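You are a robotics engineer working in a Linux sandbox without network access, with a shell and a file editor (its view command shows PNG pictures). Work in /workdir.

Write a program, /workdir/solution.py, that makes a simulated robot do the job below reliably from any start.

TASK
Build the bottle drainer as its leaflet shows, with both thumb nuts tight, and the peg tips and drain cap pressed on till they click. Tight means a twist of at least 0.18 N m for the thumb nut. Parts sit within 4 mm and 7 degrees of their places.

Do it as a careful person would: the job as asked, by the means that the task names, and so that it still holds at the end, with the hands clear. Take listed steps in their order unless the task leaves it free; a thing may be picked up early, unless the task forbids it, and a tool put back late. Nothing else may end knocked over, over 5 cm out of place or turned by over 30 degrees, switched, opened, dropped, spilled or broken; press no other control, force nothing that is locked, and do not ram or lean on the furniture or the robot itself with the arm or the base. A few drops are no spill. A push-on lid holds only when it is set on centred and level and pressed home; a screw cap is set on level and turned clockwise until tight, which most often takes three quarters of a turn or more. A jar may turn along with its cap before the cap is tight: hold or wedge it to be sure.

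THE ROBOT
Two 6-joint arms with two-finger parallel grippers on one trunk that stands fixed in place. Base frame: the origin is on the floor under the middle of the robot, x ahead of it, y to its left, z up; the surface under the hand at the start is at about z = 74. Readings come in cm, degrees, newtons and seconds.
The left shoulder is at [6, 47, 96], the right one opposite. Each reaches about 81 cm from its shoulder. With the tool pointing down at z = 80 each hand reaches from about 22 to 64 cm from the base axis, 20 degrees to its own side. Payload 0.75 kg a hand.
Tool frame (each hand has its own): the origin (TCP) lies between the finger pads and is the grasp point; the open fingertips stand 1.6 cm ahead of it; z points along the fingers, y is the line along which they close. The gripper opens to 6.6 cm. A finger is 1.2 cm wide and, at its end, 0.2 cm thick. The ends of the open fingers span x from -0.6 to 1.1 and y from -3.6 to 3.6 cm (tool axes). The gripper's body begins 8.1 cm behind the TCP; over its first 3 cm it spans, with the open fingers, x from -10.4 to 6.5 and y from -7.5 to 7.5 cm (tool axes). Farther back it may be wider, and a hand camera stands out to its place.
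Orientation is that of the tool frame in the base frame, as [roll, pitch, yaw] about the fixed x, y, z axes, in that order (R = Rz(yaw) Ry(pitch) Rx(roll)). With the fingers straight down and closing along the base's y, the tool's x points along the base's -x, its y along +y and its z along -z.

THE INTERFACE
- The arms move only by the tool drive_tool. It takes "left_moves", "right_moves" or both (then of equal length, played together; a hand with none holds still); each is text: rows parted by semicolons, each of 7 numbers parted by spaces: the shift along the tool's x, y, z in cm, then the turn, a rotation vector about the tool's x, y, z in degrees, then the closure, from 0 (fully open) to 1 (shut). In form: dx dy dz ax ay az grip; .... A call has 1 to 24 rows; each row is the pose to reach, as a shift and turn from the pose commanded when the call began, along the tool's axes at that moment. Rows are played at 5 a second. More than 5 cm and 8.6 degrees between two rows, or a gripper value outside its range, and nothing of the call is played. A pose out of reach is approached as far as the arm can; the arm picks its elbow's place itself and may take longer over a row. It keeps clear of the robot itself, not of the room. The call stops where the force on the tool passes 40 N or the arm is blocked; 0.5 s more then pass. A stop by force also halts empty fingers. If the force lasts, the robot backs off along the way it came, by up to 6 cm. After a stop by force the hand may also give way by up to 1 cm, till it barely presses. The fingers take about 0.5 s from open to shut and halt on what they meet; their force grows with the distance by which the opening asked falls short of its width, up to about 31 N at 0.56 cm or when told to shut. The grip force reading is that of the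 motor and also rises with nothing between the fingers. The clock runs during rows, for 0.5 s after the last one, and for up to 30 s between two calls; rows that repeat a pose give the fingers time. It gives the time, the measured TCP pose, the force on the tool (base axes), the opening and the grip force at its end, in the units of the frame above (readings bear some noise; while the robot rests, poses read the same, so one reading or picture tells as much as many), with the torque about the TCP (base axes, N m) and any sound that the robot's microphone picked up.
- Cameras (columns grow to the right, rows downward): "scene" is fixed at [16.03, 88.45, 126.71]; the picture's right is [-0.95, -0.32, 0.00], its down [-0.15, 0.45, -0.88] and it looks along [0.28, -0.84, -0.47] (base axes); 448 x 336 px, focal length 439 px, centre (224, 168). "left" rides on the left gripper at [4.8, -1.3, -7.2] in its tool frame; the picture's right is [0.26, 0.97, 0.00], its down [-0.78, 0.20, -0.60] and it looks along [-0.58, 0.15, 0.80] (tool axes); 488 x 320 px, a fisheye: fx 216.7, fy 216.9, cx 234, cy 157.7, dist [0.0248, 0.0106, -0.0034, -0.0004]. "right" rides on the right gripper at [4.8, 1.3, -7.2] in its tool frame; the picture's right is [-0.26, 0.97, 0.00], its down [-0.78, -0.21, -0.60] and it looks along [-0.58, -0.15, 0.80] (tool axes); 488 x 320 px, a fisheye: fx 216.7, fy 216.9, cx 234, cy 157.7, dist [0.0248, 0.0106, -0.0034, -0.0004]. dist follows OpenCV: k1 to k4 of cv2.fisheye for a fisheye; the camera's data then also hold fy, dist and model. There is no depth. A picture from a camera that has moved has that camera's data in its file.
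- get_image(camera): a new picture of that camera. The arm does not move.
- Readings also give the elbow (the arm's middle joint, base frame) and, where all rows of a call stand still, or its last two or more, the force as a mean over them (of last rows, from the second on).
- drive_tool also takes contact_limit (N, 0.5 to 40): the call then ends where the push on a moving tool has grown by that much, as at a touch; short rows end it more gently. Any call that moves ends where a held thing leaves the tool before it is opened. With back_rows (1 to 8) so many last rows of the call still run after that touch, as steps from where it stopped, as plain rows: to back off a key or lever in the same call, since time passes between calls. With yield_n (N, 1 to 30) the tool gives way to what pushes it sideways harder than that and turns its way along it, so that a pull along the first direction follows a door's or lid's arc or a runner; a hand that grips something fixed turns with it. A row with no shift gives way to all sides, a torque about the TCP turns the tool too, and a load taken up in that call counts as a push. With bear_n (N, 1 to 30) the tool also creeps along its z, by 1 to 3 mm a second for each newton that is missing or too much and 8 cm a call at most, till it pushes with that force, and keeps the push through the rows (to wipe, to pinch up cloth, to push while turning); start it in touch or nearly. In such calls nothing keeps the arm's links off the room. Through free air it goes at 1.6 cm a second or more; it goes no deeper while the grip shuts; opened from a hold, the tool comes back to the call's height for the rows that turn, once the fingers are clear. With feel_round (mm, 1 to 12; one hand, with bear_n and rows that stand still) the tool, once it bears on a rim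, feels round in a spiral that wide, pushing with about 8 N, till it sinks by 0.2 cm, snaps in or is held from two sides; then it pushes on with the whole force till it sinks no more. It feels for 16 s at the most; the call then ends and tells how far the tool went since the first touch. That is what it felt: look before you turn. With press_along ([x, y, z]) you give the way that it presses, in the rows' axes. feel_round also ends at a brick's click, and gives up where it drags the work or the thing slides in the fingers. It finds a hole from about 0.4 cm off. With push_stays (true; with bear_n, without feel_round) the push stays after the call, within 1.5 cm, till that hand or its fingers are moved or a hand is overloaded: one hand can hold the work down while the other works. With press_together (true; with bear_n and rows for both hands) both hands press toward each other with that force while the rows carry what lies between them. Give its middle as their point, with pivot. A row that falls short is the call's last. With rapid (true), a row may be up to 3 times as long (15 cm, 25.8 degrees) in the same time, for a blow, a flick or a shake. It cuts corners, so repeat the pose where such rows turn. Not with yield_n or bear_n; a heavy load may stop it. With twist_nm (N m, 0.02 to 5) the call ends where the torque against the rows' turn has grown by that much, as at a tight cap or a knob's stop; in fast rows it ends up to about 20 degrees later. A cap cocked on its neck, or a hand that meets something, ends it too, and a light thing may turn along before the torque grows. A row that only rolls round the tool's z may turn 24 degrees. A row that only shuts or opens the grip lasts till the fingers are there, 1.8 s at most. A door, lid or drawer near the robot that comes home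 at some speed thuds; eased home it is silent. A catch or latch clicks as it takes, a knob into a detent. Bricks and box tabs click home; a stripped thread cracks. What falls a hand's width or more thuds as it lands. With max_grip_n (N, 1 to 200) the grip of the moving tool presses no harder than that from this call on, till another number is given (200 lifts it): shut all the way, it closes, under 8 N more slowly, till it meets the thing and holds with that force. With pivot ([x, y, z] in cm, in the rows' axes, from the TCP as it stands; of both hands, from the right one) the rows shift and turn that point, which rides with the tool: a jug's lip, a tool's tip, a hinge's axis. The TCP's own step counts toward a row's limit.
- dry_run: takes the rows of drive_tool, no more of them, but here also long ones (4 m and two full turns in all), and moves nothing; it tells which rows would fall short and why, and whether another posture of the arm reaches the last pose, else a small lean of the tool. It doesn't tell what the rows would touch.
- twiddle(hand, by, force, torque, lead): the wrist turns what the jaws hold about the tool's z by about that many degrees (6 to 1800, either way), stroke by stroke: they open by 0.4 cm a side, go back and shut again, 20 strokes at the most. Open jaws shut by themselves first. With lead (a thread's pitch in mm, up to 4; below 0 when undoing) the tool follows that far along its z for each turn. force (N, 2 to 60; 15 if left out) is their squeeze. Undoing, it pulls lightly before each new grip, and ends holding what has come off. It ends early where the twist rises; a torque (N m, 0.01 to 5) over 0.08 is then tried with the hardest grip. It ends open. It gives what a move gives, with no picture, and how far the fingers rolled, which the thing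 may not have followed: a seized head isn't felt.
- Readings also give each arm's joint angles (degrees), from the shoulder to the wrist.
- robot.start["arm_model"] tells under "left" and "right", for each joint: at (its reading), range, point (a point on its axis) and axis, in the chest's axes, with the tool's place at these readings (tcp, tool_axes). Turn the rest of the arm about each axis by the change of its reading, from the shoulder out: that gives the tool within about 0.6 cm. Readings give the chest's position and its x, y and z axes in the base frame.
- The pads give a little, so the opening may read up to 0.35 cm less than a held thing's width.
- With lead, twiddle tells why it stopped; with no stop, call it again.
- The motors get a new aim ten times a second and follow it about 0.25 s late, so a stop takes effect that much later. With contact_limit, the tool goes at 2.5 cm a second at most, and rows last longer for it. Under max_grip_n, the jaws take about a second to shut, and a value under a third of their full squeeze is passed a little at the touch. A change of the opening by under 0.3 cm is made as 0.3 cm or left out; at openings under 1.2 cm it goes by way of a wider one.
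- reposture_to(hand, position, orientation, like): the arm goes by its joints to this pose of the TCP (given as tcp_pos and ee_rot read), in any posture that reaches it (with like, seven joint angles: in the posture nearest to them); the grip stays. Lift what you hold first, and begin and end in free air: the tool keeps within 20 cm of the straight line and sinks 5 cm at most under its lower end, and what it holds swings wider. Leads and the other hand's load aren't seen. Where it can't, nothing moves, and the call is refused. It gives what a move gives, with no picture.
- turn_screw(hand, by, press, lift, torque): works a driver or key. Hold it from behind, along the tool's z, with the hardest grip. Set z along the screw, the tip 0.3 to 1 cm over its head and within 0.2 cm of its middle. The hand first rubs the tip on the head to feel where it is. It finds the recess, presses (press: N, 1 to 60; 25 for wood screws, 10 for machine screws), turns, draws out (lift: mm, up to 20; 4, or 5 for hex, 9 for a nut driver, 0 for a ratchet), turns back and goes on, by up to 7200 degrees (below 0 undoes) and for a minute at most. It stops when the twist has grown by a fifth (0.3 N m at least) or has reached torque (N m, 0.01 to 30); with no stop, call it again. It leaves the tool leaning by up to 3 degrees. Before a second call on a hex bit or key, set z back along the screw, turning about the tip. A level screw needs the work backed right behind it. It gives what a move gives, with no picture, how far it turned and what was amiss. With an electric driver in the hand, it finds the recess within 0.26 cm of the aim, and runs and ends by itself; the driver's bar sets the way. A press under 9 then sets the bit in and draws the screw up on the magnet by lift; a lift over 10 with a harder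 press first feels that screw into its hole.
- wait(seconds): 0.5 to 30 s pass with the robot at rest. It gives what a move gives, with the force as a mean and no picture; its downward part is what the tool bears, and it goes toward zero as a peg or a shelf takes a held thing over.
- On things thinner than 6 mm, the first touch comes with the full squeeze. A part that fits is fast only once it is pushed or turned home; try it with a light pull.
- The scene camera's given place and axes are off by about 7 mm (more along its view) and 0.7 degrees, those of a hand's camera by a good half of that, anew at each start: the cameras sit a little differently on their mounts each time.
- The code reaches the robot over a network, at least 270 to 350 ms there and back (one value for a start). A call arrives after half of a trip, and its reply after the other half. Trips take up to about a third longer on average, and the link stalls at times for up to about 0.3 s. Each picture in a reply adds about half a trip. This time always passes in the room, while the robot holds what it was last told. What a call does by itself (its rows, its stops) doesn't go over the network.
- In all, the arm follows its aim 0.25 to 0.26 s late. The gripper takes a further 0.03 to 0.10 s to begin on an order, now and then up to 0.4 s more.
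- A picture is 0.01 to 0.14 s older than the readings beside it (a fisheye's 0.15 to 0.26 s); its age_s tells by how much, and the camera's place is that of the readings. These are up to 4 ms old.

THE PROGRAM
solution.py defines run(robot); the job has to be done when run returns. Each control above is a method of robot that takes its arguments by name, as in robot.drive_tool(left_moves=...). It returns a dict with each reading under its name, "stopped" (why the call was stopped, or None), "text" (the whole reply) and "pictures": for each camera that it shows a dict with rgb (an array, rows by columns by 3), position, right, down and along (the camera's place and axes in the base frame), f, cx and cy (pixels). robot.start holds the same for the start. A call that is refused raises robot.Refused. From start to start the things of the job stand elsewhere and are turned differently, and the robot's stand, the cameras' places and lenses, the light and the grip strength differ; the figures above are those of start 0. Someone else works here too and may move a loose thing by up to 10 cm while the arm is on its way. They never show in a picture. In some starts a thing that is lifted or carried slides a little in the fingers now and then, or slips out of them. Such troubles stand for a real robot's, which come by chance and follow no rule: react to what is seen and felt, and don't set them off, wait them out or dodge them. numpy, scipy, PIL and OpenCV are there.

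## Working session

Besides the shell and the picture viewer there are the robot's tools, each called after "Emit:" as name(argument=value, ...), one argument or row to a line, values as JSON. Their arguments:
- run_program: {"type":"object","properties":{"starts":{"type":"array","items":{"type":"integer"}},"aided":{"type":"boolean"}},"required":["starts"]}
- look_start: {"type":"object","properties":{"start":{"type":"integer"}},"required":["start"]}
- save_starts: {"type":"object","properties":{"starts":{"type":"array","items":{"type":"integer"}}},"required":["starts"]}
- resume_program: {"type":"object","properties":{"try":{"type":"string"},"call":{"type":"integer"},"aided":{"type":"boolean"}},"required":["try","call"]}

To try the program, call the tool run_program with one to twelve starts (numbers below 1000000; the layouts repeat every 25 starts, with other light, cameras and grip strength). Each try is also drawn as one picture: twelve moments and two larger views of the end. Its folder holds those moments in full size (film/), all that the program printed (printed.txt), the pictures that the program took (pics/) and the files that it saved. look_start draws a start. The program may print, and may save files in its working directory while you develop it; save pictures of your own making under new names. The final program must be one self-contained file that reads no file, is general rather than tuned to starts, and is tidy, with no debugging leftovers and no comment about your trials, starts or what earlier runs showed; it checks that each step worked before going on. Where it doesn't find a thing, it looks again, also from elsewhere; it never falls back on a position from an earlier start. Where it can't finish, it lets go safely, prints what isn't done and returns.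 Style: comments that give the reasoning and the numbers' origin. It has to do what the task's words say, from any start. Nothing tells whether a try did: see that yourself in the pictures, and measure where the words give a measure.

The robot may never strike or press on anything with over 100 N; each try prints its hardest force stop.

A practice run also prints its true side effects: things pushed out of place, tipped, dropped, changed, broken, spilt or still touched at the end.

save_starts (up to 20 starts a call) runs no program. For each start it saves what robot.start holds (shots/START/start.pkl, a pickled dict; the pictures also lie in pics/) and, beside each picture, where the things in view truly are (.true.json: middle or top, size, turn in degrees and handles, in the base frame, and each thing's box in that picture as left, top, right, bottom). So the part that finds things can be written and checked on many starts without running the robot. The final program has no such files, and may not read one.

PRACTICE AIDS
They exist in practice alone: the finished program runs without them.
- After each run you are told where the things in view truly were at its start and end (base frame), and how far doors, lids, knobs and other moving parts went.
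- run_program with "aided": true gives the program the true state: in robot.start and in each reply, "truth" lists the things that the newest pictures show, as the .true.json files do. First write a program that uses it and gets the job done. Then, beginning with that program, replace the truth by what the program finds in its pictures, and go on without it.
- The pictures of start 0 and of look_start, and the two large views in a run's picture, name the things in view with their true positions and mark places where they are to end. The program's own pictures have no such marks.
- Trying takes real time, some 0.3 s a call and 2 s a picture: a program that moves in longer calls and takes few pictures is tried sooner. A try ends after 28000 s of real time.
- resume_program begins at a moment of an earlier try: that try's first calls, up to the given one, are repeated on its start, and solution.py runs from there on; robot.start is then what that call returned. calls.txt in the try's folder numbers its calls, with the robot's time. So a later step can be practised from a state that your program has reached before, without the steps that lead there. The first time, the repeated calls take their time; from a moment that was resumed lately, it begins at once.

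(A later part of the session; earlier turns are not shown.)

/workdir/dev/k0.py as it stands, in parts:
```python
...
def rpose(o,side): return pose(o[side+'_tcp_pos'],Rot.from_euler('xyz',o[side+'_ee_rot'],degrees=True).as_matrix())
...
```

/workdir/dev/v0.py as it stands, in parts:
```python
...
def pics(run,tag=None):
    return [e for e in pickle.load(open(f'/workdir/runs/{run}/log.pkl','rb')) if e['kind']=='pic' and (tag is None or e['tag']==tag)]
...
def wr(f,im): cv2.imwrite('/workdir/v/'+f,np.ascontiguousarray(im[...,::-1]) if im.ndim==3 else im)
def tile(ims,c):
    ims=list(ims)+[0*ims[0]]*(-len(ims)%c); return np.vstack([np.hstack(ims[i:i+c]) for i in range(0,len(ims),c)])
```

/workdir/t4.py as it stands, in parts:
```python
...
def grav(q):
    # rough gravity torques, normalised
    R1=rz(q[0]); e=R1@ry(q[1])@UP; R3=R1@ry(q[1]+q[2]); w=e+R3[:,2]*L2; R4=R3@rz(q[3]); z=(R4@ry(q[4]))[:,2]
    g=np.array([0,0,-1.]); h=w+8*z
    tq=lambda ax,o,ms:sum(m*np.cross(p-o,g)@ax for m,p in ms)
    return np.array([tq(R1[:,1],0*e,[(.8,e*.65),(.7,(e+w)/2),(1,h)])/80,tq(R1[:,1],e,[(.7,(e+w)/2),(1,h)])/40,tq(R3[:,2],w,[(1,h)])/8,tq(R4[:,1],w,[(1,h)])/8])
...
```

```bash
cd /workdir && cat > t5.py <<'E'
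import sys; sys.path.insert(0,'dev')
from b0 import *
sys.argv=sys.argv[:1]
from t4 import grav
for s in [0,9,15,22,24,6]:
  L=pickle.load(open(f'runs/006_start{s}/log.pkl','rb'))
  for side in ['left','right']:
    A=[e for e in L if e['side']==side and e['kind']!='pic']
    Q=np.array([ik(side,rpose(e['o'],side)) for e in A]); QC=np.array([ik(side,e['C']) for e in A]); QR=np.array([rq(e['o'],side) for e in A])
    e=QC-Q
    i0=[i for i,a in enumerate(A) if a['kind']=='wait'][0]
    dn=e[i0+8:i0+11].mean(0); up=e[i0+15:i0+17].mean(0)
    G=np.array([grav(q) for q in Q]); dq=np.diff(QC,axis=0,prepend=QC[:1]); out=[]
    for j in range(6):
        m=(abs(dq[:,j])>3)&(np.array([a['kind']=='repost' for a in A])|np.array([any(x['kind']=='pic' and x['o'] is a['o'] for x in L) for a in A]))
        g=np.c_[0*G[:,0],G,0*G[:,0]][:,j]
        X=np.c_[np.sign(dq[m,j]),g[m]]; c=np.linalg.lstsq(X,e[m,j],rcond=None)[0]; out.append('%.2f %.2f (%.2f)'%(c[0],c[1],(e[m,j]-X@c).std()))
    print(s,side[0],'mid',(up+dn)/2,'band',(up-dn)/2,'g',G[i0],'|',' | '.join(out),(Q-QR).std(0))
E
python3 t5.py
```

```text
0 l mid [ 0.02 -1.04 -0.27  0.01 -0.21  0.1 ] band [-0.01  1.07  0.28  0.17  0.34  0.05] g [ 0.78  1.02 -0.    0.15] | 0.14 0.00 (0.07) | 1.18 -1.27 (1.15) | 0.48 -0.34 (0.33) | 0.33 1.06 (0.16) | 0.38 -1.12 (1.27) | 0.29 0.00 (0.19) [0.04 0.05 0.07 0.06 0.07 0.07]
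0 r mid [-0.09 -1.11 -0.27 -0.05 -0.07 -0.05] band [0.11 0.9  0.13 0.14 0.4  0.13] g [0.77 1.02 0.   0.15] | 0.19 0.00 (0.06) | 1.08 -1.31 (0.24) | 0.46 -0.36 (0.43) | 0.11 -0.50 (0.17) | 0.19 -0.34 (0.30) | 0.29 0.00 (0.17) [0.04 0.05 0.08 0.08 0.08 0.07]
9 l mid [ 0.03 -1.12 -0.36  0.03 -0.11  0.12] band [0.16 0.89 0.38 0.08 0.24 0.12] g [ 0.79  1.01 -0.    0.13] | 0.16 0.00 (0.06) | 1.09 -1.37 (0.24) | 0.49 -0.39 (0.21) | 0.05 -1.46 (0.16) | 0.24 -0.56 (0.29) | 0.21 0.00 (0.24) [0.03 0.06 0.09 0.06 0.08 0.07]
9 r mid [-0.   -1.03 -0.4   0.05 -0.07  0.05] band [0.14 1.   0.38 0.08 0.2  0.18] g [0.77 1.02 0.01 0.15] | 0.16 0.00 (0.05) | 1.02 -1.28 (0.21) | 0.43 -0.50 (0.33) | 0.20 -0.03 (0.17) | 0.24 -0.21 (0.27) | 0.30 0.00 (0.18) [0.03 0.04 0.07 0.1  0.08 0.11]
15 l mid [-0.03 -1.19 -0.23  0.02 -0.17 -0.  ] band [0.15 1.11 0.27 0.16 0.19 0.2 ] g [ 0.79  1.01 -0.01  0.14] | 0.20 0.00 (0.08) | 1.10 -1.32 (0.26) | 0.52 -0.41 (0.33) | 0.22 -1.10 (0.15) | 0.26 -0.13 (0.29) | 0.36 0.00 (0.26) [0.04 0.05 0.07 0.07 0.07 0.08]
15 r mid [-0.05 -0.97 -0.52  0.04 -0.01 -0.08] band [0.02 0.96 0.33 0.2  0.19 0.1 ] g [0.77 1.02 0.   0.15] | 0.15 0.00 (0.07) | 1.22 -1.27 (0.39) | 0.37 -0.45 (0.39) | 0.13 -0.54 (0.14) | 0.19 -0.36 (0.46) | 0.31 0.00 (0.17) [0.04 0.05 0.08 0.06 0.07 0.06]
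22 l mid [-0.09 -0.93 -0.48  0.12  0.03 -0.02] band [-0.06  0.94  0.24  0.23  0.25 -0.04] g [ 0.79  1.01 -0.01  0.13] | 0.15 0.00 (0.09) | 0.98 -1.31 (0.23) | 0.43 -0.46 (0.37) | 0.19 0.25 (0.18) | 0.26 -0.29 (0.32) | 0.38 0.00 (0.30) [0.05 0.04 0.05 0.07 0.06 0.07]
22 r mid [-0.18 -1.22 -0.16  0.02 -0.29 -0.27] band [ 0.07  0.89  0.43  0.03 -0.    0.  ] g [0.77 1.02 0.   0.16] | 0.15 0.00 (0.06) | 1.23 -1.16 (0.80) | 0.39 -0.46 (0.57) | 0.09 -0.97 (0.18) | 0.26 -0.46 (0.77) | 0.29 0.00 (0.16) [0.03 0.06 0.1  0.07 0.08 0.06]
24 l mid [-0.09 -1.05 -0.55 -0.01  0.06 -0.22] band [0.12 0.98 0.31 0.27 0.19 0.01] g [ 0.79  1.01 -0.01  0.13] | 0.16 0.00 (0.07) | 1.64 -1.64 (3.26) | 0.53 -0.25 (0.77) | 26.82 155.59 (42.90) | 0.38 -2.81 (2.30) | 5.87 0.00 (30.91) [0.05 0.05 0.05 0.07 0.07 0.09]Traceback (most recent call last):
  File "/workdir/t5.py", line 9, in <module>
    Q=np.array([ik(side,rpose(e['o'],side)) for e in A]); QC=np.array([ik(side,e['C']) for e in A]); QR=np.array([rq(e['o'],side) for e in A])
ValueError: setting an array element with a sequence. The requested array has an inhomogeneous shape after 1 dimensions. The detected shape was (96,) + inhomogeneous part.
```

```bash
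cd /workdir && python3 - <<'E'
import sys; sys.path.insert(0,'dev')
from v0 import *
ims=[]
for s in [15,24]:
  for tag,i in [('square post',1),('bottle peg',1),('saucer hoop',1),('cutlery box',0),('cutlery divider',2),('cross bar',1)]:
    e=pics(f'006_start{s}',tag)[i]; im=e['pic']['rgb'][10:170,165:325]
    ims.append(cv2.resize(im,None,fx=3,fy=3,interpolation=cv2.INTER_CUBIC))
wr('a.png',tile(ims,4))
E
```

```text
(no output)
```

View /workdir/v/a.png

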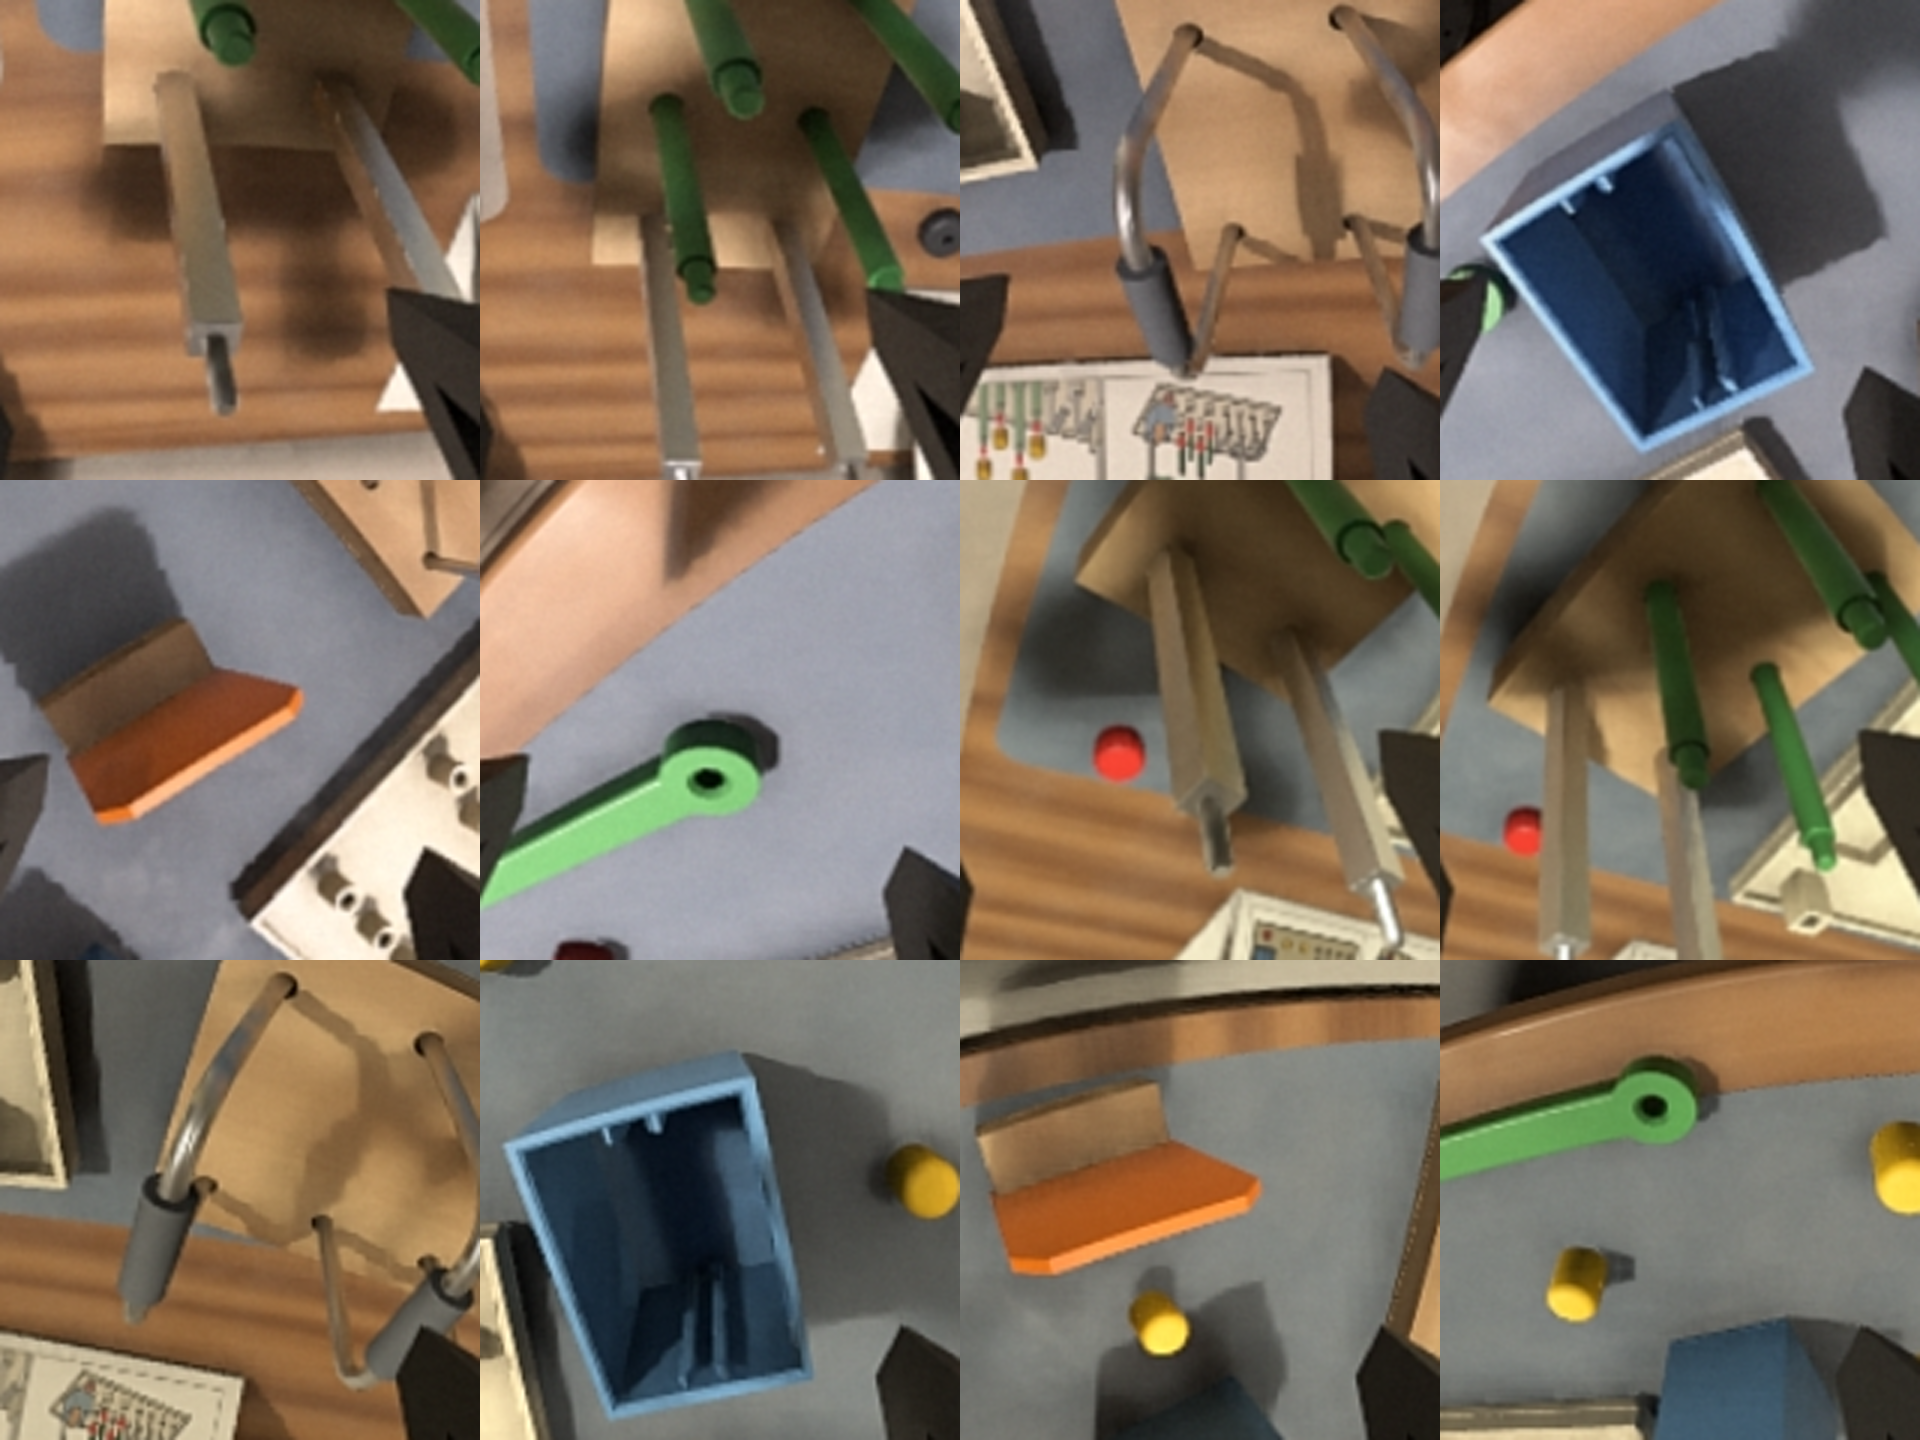

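```bash
cd /workdir; ls; ls dev runs; cat dev/k0.py; cat solution.py
```

```text
dev
mont.py
pics
runs
shots
solution.py
start0
t1.py
t2.py
t3.py
t4.py
t5.py
tt.py
v
dev:
__pycache__
b0.py
k0.py
v0.py

runs:
003_start3
004_start0
005_start0
005_start1
005_start2
005_start3
006_start0
006_start15
006_start22
006_start24
006_start6
006_start9
import numpy as np, pickle, os, sys, time
from scipy.spatial.transform import Rotation as Rot
def rz(a):
    c,s=np.cos(np.radians(a)),np.sin(np.radians(a)); return np.array([[c,-s,0],[s,c,0],[0,0,1.]])
def ry(a):
    c,s=np.cos(np.radians(a)),np.sin(np.radians(a)); return np.array([[c,0,s],[0,1,0],[-s,0,c]])
def rx(a):
    c,s=np.cos(np.radians(a)),np.sin(np.radians(a)); return np.array([[1,0,0],[0,c,-s],[0,s,c]])
def pose(p=(0,0,0),R=np.eye(3)):
    T=np.eye(4); T[:3,:3]=R; T[:3,3]=p; return T
inv=np.linalg.inv
SH={'left':np.array([6,47,96.]),'right':np.array([6,-47,96.])}
SG={'left':np.array([-1,1,1,-1,1,-1.]),'right':np.ones(6)}
UP=np.array([5.955,0,30.]); L1=np.linalg.norm(UP); A1=np.degrees(np.arctan2(UP[0],UP[2])); L2=30.; L3=19.97
def fk(side,q):
    R1=rz(q[0]); R3=R1@ry(q[1]+q[2]); R=R3@rz(q[3])@ry(q[4])@rz(q[5])
    return pose(SH[side]+R1@ry(q[1])@UP+R3[:,2]*L2+R[:,2]*L3,R)
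def ik(side,T,flip=False):
    w=T[:3,3]-T[:3,2]*L3-SH[side]; d=np.linalg.norm(w)
    c=(d*d-L1*L1-L2*L2)/(2*L1*L2)
    if abs(c)>0.9985: return None
    e=np.arccos(c); q1=np.degrees(np.arctan2(w[1],w[0]))
    q2=np.degrees(np.arctan2(np.hypot(w[0],w[1]),w[2])-np.arctan2(L2*np.sin(e),L1+L2*c))-A1
    q3=np.degrees(e)+A1
    W=(rz(q1)@ry(q2+q3)).T@T[:3,:3]; s=-1 if flip else 1
    return np.array([q1,q2,q3,*np.degrees([np.arctan2(s*W[1,2],s*W[0,2]),s*np.arccos(np.clip(W[2,2],-1,1)),np.arctan2(s*W[2,1],-s*W[2,0])])])
def ori(tilt,az=0,roll=0): return rz(az)@ry(180-tilt)@rz(roll)
def rpose(o,side): return pose(o[side+'_tcp_pos'],Rot.from_euler('xyz',o[side+'_ee_rot'],degrees=True).as_matrix())
def rq(o,side): return np.array(o[side+'_joint angles'])[[0,1,3,4,5,6]]*SG[side]
def jac(side,q):
    T=fk(side,q); J=np.zeros((6,6))
    for i in range(6):
        d=np.zeros(6); d[i]=1e-3; T2=fk(side,q+d)
        J[:3,i]=(T2[:3,3]-T[:3,3])/100/np.radians(1e-3); J[3:,i]=Rot.from_matrix(T2[:3,:3]@T[:3,:3].T).as_rotvec()/np.radians(1e-3)
    return J
LOG=[]
class Arm:
    def __init__(s,robot,side):
        s.r=robot; s.side=side; s.take(robot.start); s.C=s.T.copy(); s.g=0
    def take(s,o):
        s.o=o; s.T=rpose(o,s.side); s.q=rq(o,s.side)
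    def log(s,kind,o,t,**kw):
        s.take(o); LOG.append(dict(kind=kind,side=s.side,C=s.C.copy(),o=o,**kw))
        extra=[l for l in o['text'].split('\n') if not l.startswith(('left_','right_','chest','t:')) and 'joints allow' not in l]
        print(kind,s.side,'t',o['t'],'real %.1f'%(time.time()-t),'cmd',s.C[:3,3].round(2),'at',s.T[:3,3],o[s.side+'_ee_rot'],'F',o[s.side+'_wrist_force'],'w',o[s.side+'_width'],o[s.side+'_finger_force'],o['stopped'],extra,flush=True)
    def rows(s,Ts,g=None,**kw):
        if g is not None: s.g=g
        for i in range(0,len(Ts),24):
            ch=Ts[i:i+24]; D=[inv(s.C)@T for T in ch]
            txt='; '.join(' '.join('%.4f'%x for x in [*d[:3,3],*np.degrees(Rot.from_matrix(d[:3,:3]).as_rotvec()),s.g]) for d in D)
            t=time.time(); o=s.r.drive_tool(**{s.side+'_moves':txt},**kw); s.C=ch[-1].copy(); s.log('drive',o,t,kw=kw)
        return o
    def move(s,T,g=None,step=4.5,hold=0,**kw):
        D=inv(s.C)@T; w=Rot.from_matrix(D[:3,:3]).as_rotvec()
        n=int(max(1,np.ceil(np.linalg.norm(D[:3,3])/step),np.ceil(np.degrees(np.linalg.norm(w))/8.3)))
        return s.rows([s.C@pose(D[:3,3]*k/n,Rot.from_rotvec(w*k/n).as_matrix()) for k in range(1,n+1)]+[T]*hold,g,**kw)
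    def repost(s,T):
        q=ik(s.side,T)*SG[s.side]; t=time.time()
        o=s.r.reposture_to(hand=s.side,position=[float(x) for x in T[:3,3]],orientation=[float(x) for x in Rot.from_matrix(T[:3,:3]).as_euler('xyz',degrees=True)],like=[float(x) for x in np.insert(q,2,0)])
        s.C=T.copy(); s.log('repost',o,t)
    def wait(s,sec):
        t=time.time(); s.log('wait',s.r.wait(seconds=sec),t)
    def pic(s,cam=None,tag=''):
        o=s.r.get_image(camera=cam or s.side); LOG.append(dict(kind='pic',side=s.side,C=s.C.copy(),o=s.o,pic=o['pictures'][cam or s.side],truth=o.get('truth'),tag=tag)); return o
def save(): pickle.dump(LOG,open('log.pkl','wb'))
CAM={'left':pose([4.8,-1.3,-7.2],np.array([[0.26,0.97,0],[-0.78,0.2,-0.6],[-0.58,0.15,0.8]]).T),'right':pose([4.8,1.3,-7.2],np.array([[-0.26,0.97,0],[-0.78,-0.21,-0.6],[-0.58,-0.15,0.8]]).T)}
def look(side,P,d,tilt=0,roll=0,daz=0,x=1.0):
    P=np.array(P,float); v=P-SH[side]; az=np.degrees(np.arctan2(v[1],v[0]))+daz
    for t in np.arange(tilt,91,3):
        R=ori(t,az,roll); T=pose(P-R@[x,0,d],R); q=ik(side,T)
        if q is not None and q[2]>38: return T
import sys; sys.path.insert(0,'/workdir/dev')
from k0 import *
def run(robot):
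    t0=time.time(); so=sys.stdout; sys.stdout=open('out.txt','w')
    rng=np.random.default_rng(0)
    tr=robot.start['truth']; get=lambda n:[t for t in tr if t['name']==n]
    B=get('drainer base')[0]; bc=np.array(B['centre'])
    arms={s:Arm(robot,s) for s in ['left','right']}
    def park(A):
        sg=1 if A.side=='left' else -1; A.repost(pose([35,sg*45,105],ori(0)))
    park(arms['right'])
    def shot(A,T,tag):
        if T is None: return
        U=T.copy(); U[2,3]=max(U[2,3],98)
        if ik(A.side,U) is None: U[:2,3]+=(SH[A.side][:2]-U[:2,3])*0.05
        if ik(A.side,U) is None: return
        try: A.repost(U)
        except robot.Refused as e: print('refused',e); return
        A.move(T,hold=3); A.pic(tag=tag)
        if T[2,3]<97: A.move(U)
    try:
      for side in ['left','right']:
        A=arms[side]; sg=1 if side=='left' else -1
        A.repost(pose([42,sg*25,100],ori(10,-sg*30))); A.wait(1)
        q0=ik(side,A.C)
        amp=np.array([1,1,1,2,2,2])
        for a in [1,2,1.5,1,0.5,0,-0.5,-1,-1.2,-1.4,-1,-0.5,0,0.5,1,1.1,1.2]:
            A.rows([fk(side,q0+a*amp)]*3)
        A.wait(1); A.wait(3)
        A.rows([fk(side,q0+a*amp) for a in [0,-1,0,0.8,-0.6,0.4,-0.2,0,0,0]])
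        A.repost(fk(side,q0)); A.wait(0.5)
        for k in range(16):
            P=bc+[rng.uniform(-5,3),sg*rng.uniform(0,10),0]
            shot(A,look(side,P,rng.uniform(12,24),tilt=rng.choice([0,0,15,30]),roll=rng.uniform(-150,150),daz=rng.uniform(-20,20),x=-1),'base')
        names=['saucer hoop','cutlery box','cutlery divider','peg tip','cross bar'] if side=='left' else ['square post','bottle peg','cross bar']
        for n in names:
            t=get(n)[-1]; P=np.array(t['centre']); P[2]=t['foot_top_z'][1]
            if n=='cross bar':
                d=rz(t['yaw'])[:,0]; P+=d*12*np.sign(d[1])*sg
            for tilt,roll,d in [(0,0,6),(25,0,6),(20,120,7)]:
                shot(A,look(side,P,d+(4 if n in('bottle peg','peg tip') else 0),tilt=tilt,roll=roll,x=-1),n)
        park(A)
    finally:
        save(); sys.stdout=so; print('T',t0,time.time()-t0)
```

```bash
cd /workdir; cat dev/v0.py; cat dev/b0.py; cat tt.py; cat mont.py
```

```text
from k0 import *
import cv2
np.set_printoptions(precision=2,suppress=True,linewidth=200)
K=dict(fx=216.7,fy=216.9,cx=234.0,cy=157.7); DIST=np.array([0.0248,0.0106,-0.0034,-0.0004])
TH=np.linspace(0,1.6,400); THD=TH*(1+DIST[0]*TH**2+DIST[1]*TH**4+DIST[2]*TH**6+DIST[3]*TH**8)
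def proj(P):
    r=np.hypot(P[...,0],P[...,1])+1e-12; t=np.minimum(np.arctan2(r,P[...,2]),1.6); t2=t*t
    d=t*(1+t2*(DIST[0]+t2*(DIST[1]+t2*(DIST[2]+t2*DIST[3]))))/r
    return np.stack([K['cx']+K['fx']*d*P[...,0],K['cy']+K['fy']*d*P[...,1]],-1)
def rays(uv):
    uv=np.asarray(uv,float); x=(uv[...,0]-K['cx'])/K['fx']; y=(uv[...,1]-K['cy'])/K['fy']; d=np.hypot(x,y)+1e-12; t=np.interp(d,THD,TH)
    return np.stack([np.sin(t)*x/d,np.sin(t)*y/d,np.cos(t)],-1)
def ap(T,P): return np.asarray(P,float)@T[:3,:3].T+T[:3,3]
def campose(p):
    R=np.c_[p['right'],p['down'],p['along']]; u,_,v=np.linalg.svd(R); return pose(p['position'],u@v)
def ex(v): return pose(v[:3],Rot.from_rotvec(np.radians(v[3:6])).as_matrix())
def lg(T): return np.r_[T[:3,3],np.degrees(Rot.from_matrix(T[:3,:3]).as_rotvec())]
def pics(run,tag=None):
    return [e for e in pickle.load(open(f'/workdir/runs/{run}/log.pkl','rb')) if e['kind']=='pic' and (tag is None or e['tag']==tag)]
def rect(rgb,Tco,z,xr,yr,s):
    X,Y=np.meshgrid(np.arange(xr[0],xr[1],1/s),np.arange(yr[1],yr[0],-1/s)); uv=proj(ap(Tco,np.stack([X,Y,0*X+z],-1))).astype(np.float32)
    return cv2.remap(rgb,uv[...,0],uv[...,1],cv2.INTER_CUBIC)
def wr(f,im): cv2.imwrite('/workdir/v/'+f,np.ascontiguousarray(im[...,::-1]) if im.ndim==3 else im)
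def tile(ims,c):
    ims=list(ims)+[0*ims[0]]*(-len(ims)%c); return np.vstack([np.hstack(ims[i:i+c]) for i in range(0,len(ims),c)])
from v0 import *
def circ(c,r,sgn,step=0.3):
    n=max(8,int(2*np.pi*abs(r)/step)) if step<5 else step; a=np.arange(n)*2*np.pi/n; u=np.c_[np.cos(a),np.sin(a),0*a]
    return np.c_[c+r*u,-u[:,1],u[:,0],0*a,-sgn*u]
def rectg(c,hx,hy,sgn,nx,ny):
    out=[]
    for u,v,h,l,n in [((1,0,0),(0,1,0),hx,hy,ny),((-1,0,0),(0,1,0),hx,hy,ny),((0,1,0),(1,0,0),hy,hx,nx),((0,-1,0),(1,0,0),hy,hx,nx)]:
        u,v=np.array(u),np.array(v); t=((np.arange(n)+.5)/n*2-1)*(l-0.1)
        out.append(np.c_[c+u*h+t[:,None]*v,np.tile(v,(n,1)),np.tile(-sgn*u,(n,1))])
    return np.vstack(out)
PAR=dict(rz=1.4,rw=.3,rb=0,hx=-13,hp=3.4,hy1=.5,hy2=-7,hz=2.4,ho=.75,hi=.42,px1=2,px2=7.2,py1=0,py2=-6.9,pz=2.9,po=1.1,pi=.68,qx=12,qy=7,qz=4.4,qo=1.15,qi=.68,sx=12.5,sy=-.7,sz=1.9,sa=2.7,sb=3.7,sw=.3,dx=12.5,dy=-7.2,dz=2.6,do=.65,di=.35)
def model(p):
    E=[];S=[];G=[]
    def add(e,g): E.append(e); G.extend([g]*len(e))
    A=np.array
    add(rectg(A([0,0,p['rz']]),16+p['rb'],10+p['rb'],1,40,25),0); add(rectg(A([0,0,p['rz']]),16-p['rw'],10-p['rw'],-1,40,25),1)
    for c,o,i,n in [((p['hx']+k*p['hp'],y,p['hz']),p['ho'],p['hi'],10) for k in range(4) for y in(p['hy1'],p['hy2'])]+[((x,y,p['pz']),p['po'],p['pi'],16) for x in(p['px1'],p['px2']) for y in(p['py1'],p['py2'])]+[((p['dx'],p['dy'],p['dz']),p['do'],p['di'],10)]:
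        add(circ(A(c),o,1,n),2); add(circ(A(c),i,-1,n),3); S.append((*c,o))
    for s in(-1,1):
        c=A([s*p['qx'],p['qy'],p['qz']]); add(rectg(c,p['qo'],p['qo'],1,5,5),4); add(rectg(c,p['qi'],p['qi'],-1,3,3),5); S.append((*c,p['qo']*1.3))
    c=A([p['sx'],p['sy'],p['sz']]); add(rectg(c,p['sa']+p['sw'],p['sb']+p['sw'],1,9,12),6); add(rectg(c,p['sa'],p['sb'],-1,9,12),7)
    return np.vstack(E),A(S),A(G)
def visible(P,S,cam):
    ok=np.ones(len(P),bool); d=cam-P
    for x,y,z,r in S:
        tm=(z-P[:,2])/d[:,2]; t=np.clip(((np.array([x,y])-P[:,:2])*d[:,:2]).sum(1)/(d[:,:2]**2).sum(1),0,np.maximum(tm,0))
        ok&=~((tm>1e-3)&(np.linalg.norm(P[:,:2]+t[:,None]*d[:,:2]-[x,y],axis=1)<r+.2))
    return ok
def samp(im,uv): return cv2.remap(im,uv[...,0].astype(np.float32),uv[...,1].astype(np.float32),cv2.INTER_LINEAR,borderMode=cv2.BORDER_CONSTANT)
def fingermask(P):
    m=np.percentile(np.array([e['pic']['rgb'].max(2) for e in P]),75,axis=0)>95
    return cv2.erode(m.astype(np.uint8),np.ones((9,9)),borderValue=0).astype(np.float32)
def normals(T,E):
    uv=proj(ap(T,E[:,:3])); t=proj(ap(T,E[:,:3]+.01*E[:,3:6]))-uv; t/=np.linalg.norm(t,axis=1)[:,None]+1e-12
    n=np.c_[-t[:,1],t[:,0]]; i=proj(ap(T,E[:,:3]+.01*E[:,6:9]))-uv; n*=np.sign((n*i).sum(1))[:,None]
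    return uv,t,n
def lum(rgb,s): return cv2.GaussianBlur(np.log(rgb.astype(np.float32)@np.float32([.45,.45,.1])+25),(0,0),s)
def measure(L,mask,T,E,S,sig):
    uv,t,n=normals(T,E); ok=visible(E[:,:3],S,inv(T)[:3,3])&(samp(mask,uv[None])[0]>.99)
    s=np.arange(-np.ceil(2.5*sig+1),np.ceil(2.5*sig+1)+.1,.5)
    pr=sum(samp(L,uv[:,None]+s[None,:,None]*n[:,None]+k*t[:,None]) for k in(-1,0,1))/3
    g=(pr[:,2:]-pr[:,:-2]); s=s[1:-1]
    pk=(g[:,1:-1]>=g[:,:-2])&(g[:,1:-1]>g[:,2:])&(g[:,1:-1]>.015)
    sc=pk*np.sqrt(np.maximum(g[:,1:-1],0))*np.exp(-.5*(s[1:-1]/(1.5*sig))**2); j=sc.argmax(1)+1; r=np.arange(len(j))
    a,b,c=g[r,j-1],g[r,j],g[r,j+1]; off=s[j]+.25*(a-c)/np.minimum(a-2*b+c,-1e-9)
    ok&=sc.max(1)>0; w=ok*np.clip(b/.08,0,1); off=np.where(ok,off,0)
    return uv+off[:,None]*n,n,w,visible(E[:,:3],S,inv(T)[:3,3])&(samp(mask,uv[None])[0]>.99)
def posejac(T,P,n):
    uv=proj(ap(T,P)); return uv,np.stack([((proj(ap(ex(np.eye(6)[k]*1e-3)@T,P))-uv)*n).sum(1)/1e-3 for k in range(6)],1)
def fit(rgb,mask,T,E,S,sigs=(5,5,3,3,2,1.5,1,1,.8)):
    for sig in sigs:
        L=lum(rgb,max(.6,sig/3)); m,n,w,vis=measure(L,mask,T,E,S,sig)
        uv,J=posejac(T,E[:,:3],n); r=((m-uv)*n).sum(1); d=np.zeros(6)
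        for it in range(5):
            ww=w/(1+((r-J@d)/(.6*sig))**2); d=np.linalg.solve(J.T@(J*ww[:,None])+np.eye(6),J.T@(ww*r))
        T=ex(d)@T
    return T,(w*(abs(r-J@d)<.8)).sum()/max(vis.sum(),100)
def coarse(rgb,mask,T,E,S):
    s=3; im=rect(lum(rgb,1),T,2,(-26,26),(-20,20),s); mk=rect(mask,T,2,(-26,26),(-20,20),s)>.99
    gx=cv2.Sobel(im,-1,1,0)/8*mk; gy=-cv2.Sobel(im,-1,0,1)/8*mk; m=np.hypot(gx,gy)+.05; gx/=m; gy/=m
    out=[]
    for a in(-4,-2,0,2,4):
      for dz in(-3,-2,-1,0,1,2,3):
        O=pose([0,0,dz],rz(a)); c=inv(T)[:3,3]; P=ap(O,E[:,:3]); P=c+(P-c)*((2-c[2])/(P[:,2]-c[2]))[:,None]
        tx=np.zeros((26*s,40*s),np.float32); ty=tx.copy(); i=np.clip(np.round((13-P[:,1])*s).astype(int),0,26*s-1); j=np.clip(np.round((P[:,0]+20)*s).astype(int),0,40*s-1)
        np.add.at(tx,(i,j),E[:,6]); np.add.at(ty,(i,j),E[:,7])
        R=cv2.matchTemplate(gx,tx,cv2.TM_CCORR)+cv2.matchTemplate(gy,ty,cv2.TM_CCORR); _,v,_,l=cv2.minMaxLoc(R)
        out.append((v,T@pose([l[0]/s-6,7-l[1]/s,0])@O))
    return [o[1] for o in sorted(out,key=lambda o:-o[0])[:6]]
def draw(rgb,T,E,S=None,k=2,col=(255,0,0)):
    im=cv2.resize(rgb,None,fx=k,fy=k,interpolation=cv2.INTER_CUBIC); P=E[:,:3]
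    if S is not None: P=P[visible(P,S,inv(T)[:3,3])]
    for u in proj(ap(T,P)): cv2.circle(im,tuple(np.round(((u+.5)*k-.5)*16).astype(int)),12,col,-1,cv2.LINE_AA,4)
    return im
import json,pickle,sys
def truth(s):
    out=[]
    for c in ['scene','left','right']:
        for t in json.load(open(f'shots/{s}/pics/000_{c}.true.json'))['things']:
            if not any(o['name']==t['name'] and o['centre']==t['centre'] for o in out): out.append(t)
    return out
if __name__=='__main__':
  names={}
  for s in range(25):
    T=truth(s)
    d={}
    for t in T:
        d.setdefault(t['name'],[]).append(t); names.setdefault(t['name'],set()).add(tuple(t['size']))
    f=lambda t:'(%.0f,%.0f|%.0f)'%(t['centre'][0],t['centre'][1],t['yaw'])
    print(s,'z',d['drainer base'][0]['foot_top_z'][0],' '.join(n.split()[-1]+':'+''.join(f(t) for t in (v if n not in('saucer hoop','bottle peg') else v[:1])) for n,v in sorted(d.items())))
  print(names)
  print(set(k for s in range(25) for t in truth(s) for k in t))
import sys
from PIL import Image, ImageDraw
# usage: mont.py out cols scale rot files...
out,cols,sc,rot=sys.argv[1],int(sys.argv[2]),float(sys.argv[3]),int(sys.argv[4]); fs=sys.argv[5:]
ims=[Image.open(f).convert('RGB').rotate(rot) for f in fs]
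w,h=int(max(i.width for i in ims)*sc),int(max(i.height for i in ims)*sc)
W=Image.new('RGB',(w*cols,h*((len(ims)+cols-1)//cols)))
for i,im in enumerate(ims):
    im=im.resize((int(im.width*sc),int(im.height*sc)),Image.BICUBIC); d=ImageDraw.Draw(im); d.rectangle((0,0,110,12),fill='black'); d.text((1,0),'/'.join(fs[i].split('/')[-1:]),fill='white')
    W.paste(im,(w*(i%cols),h*(i//cols)))
W.save(out)
```

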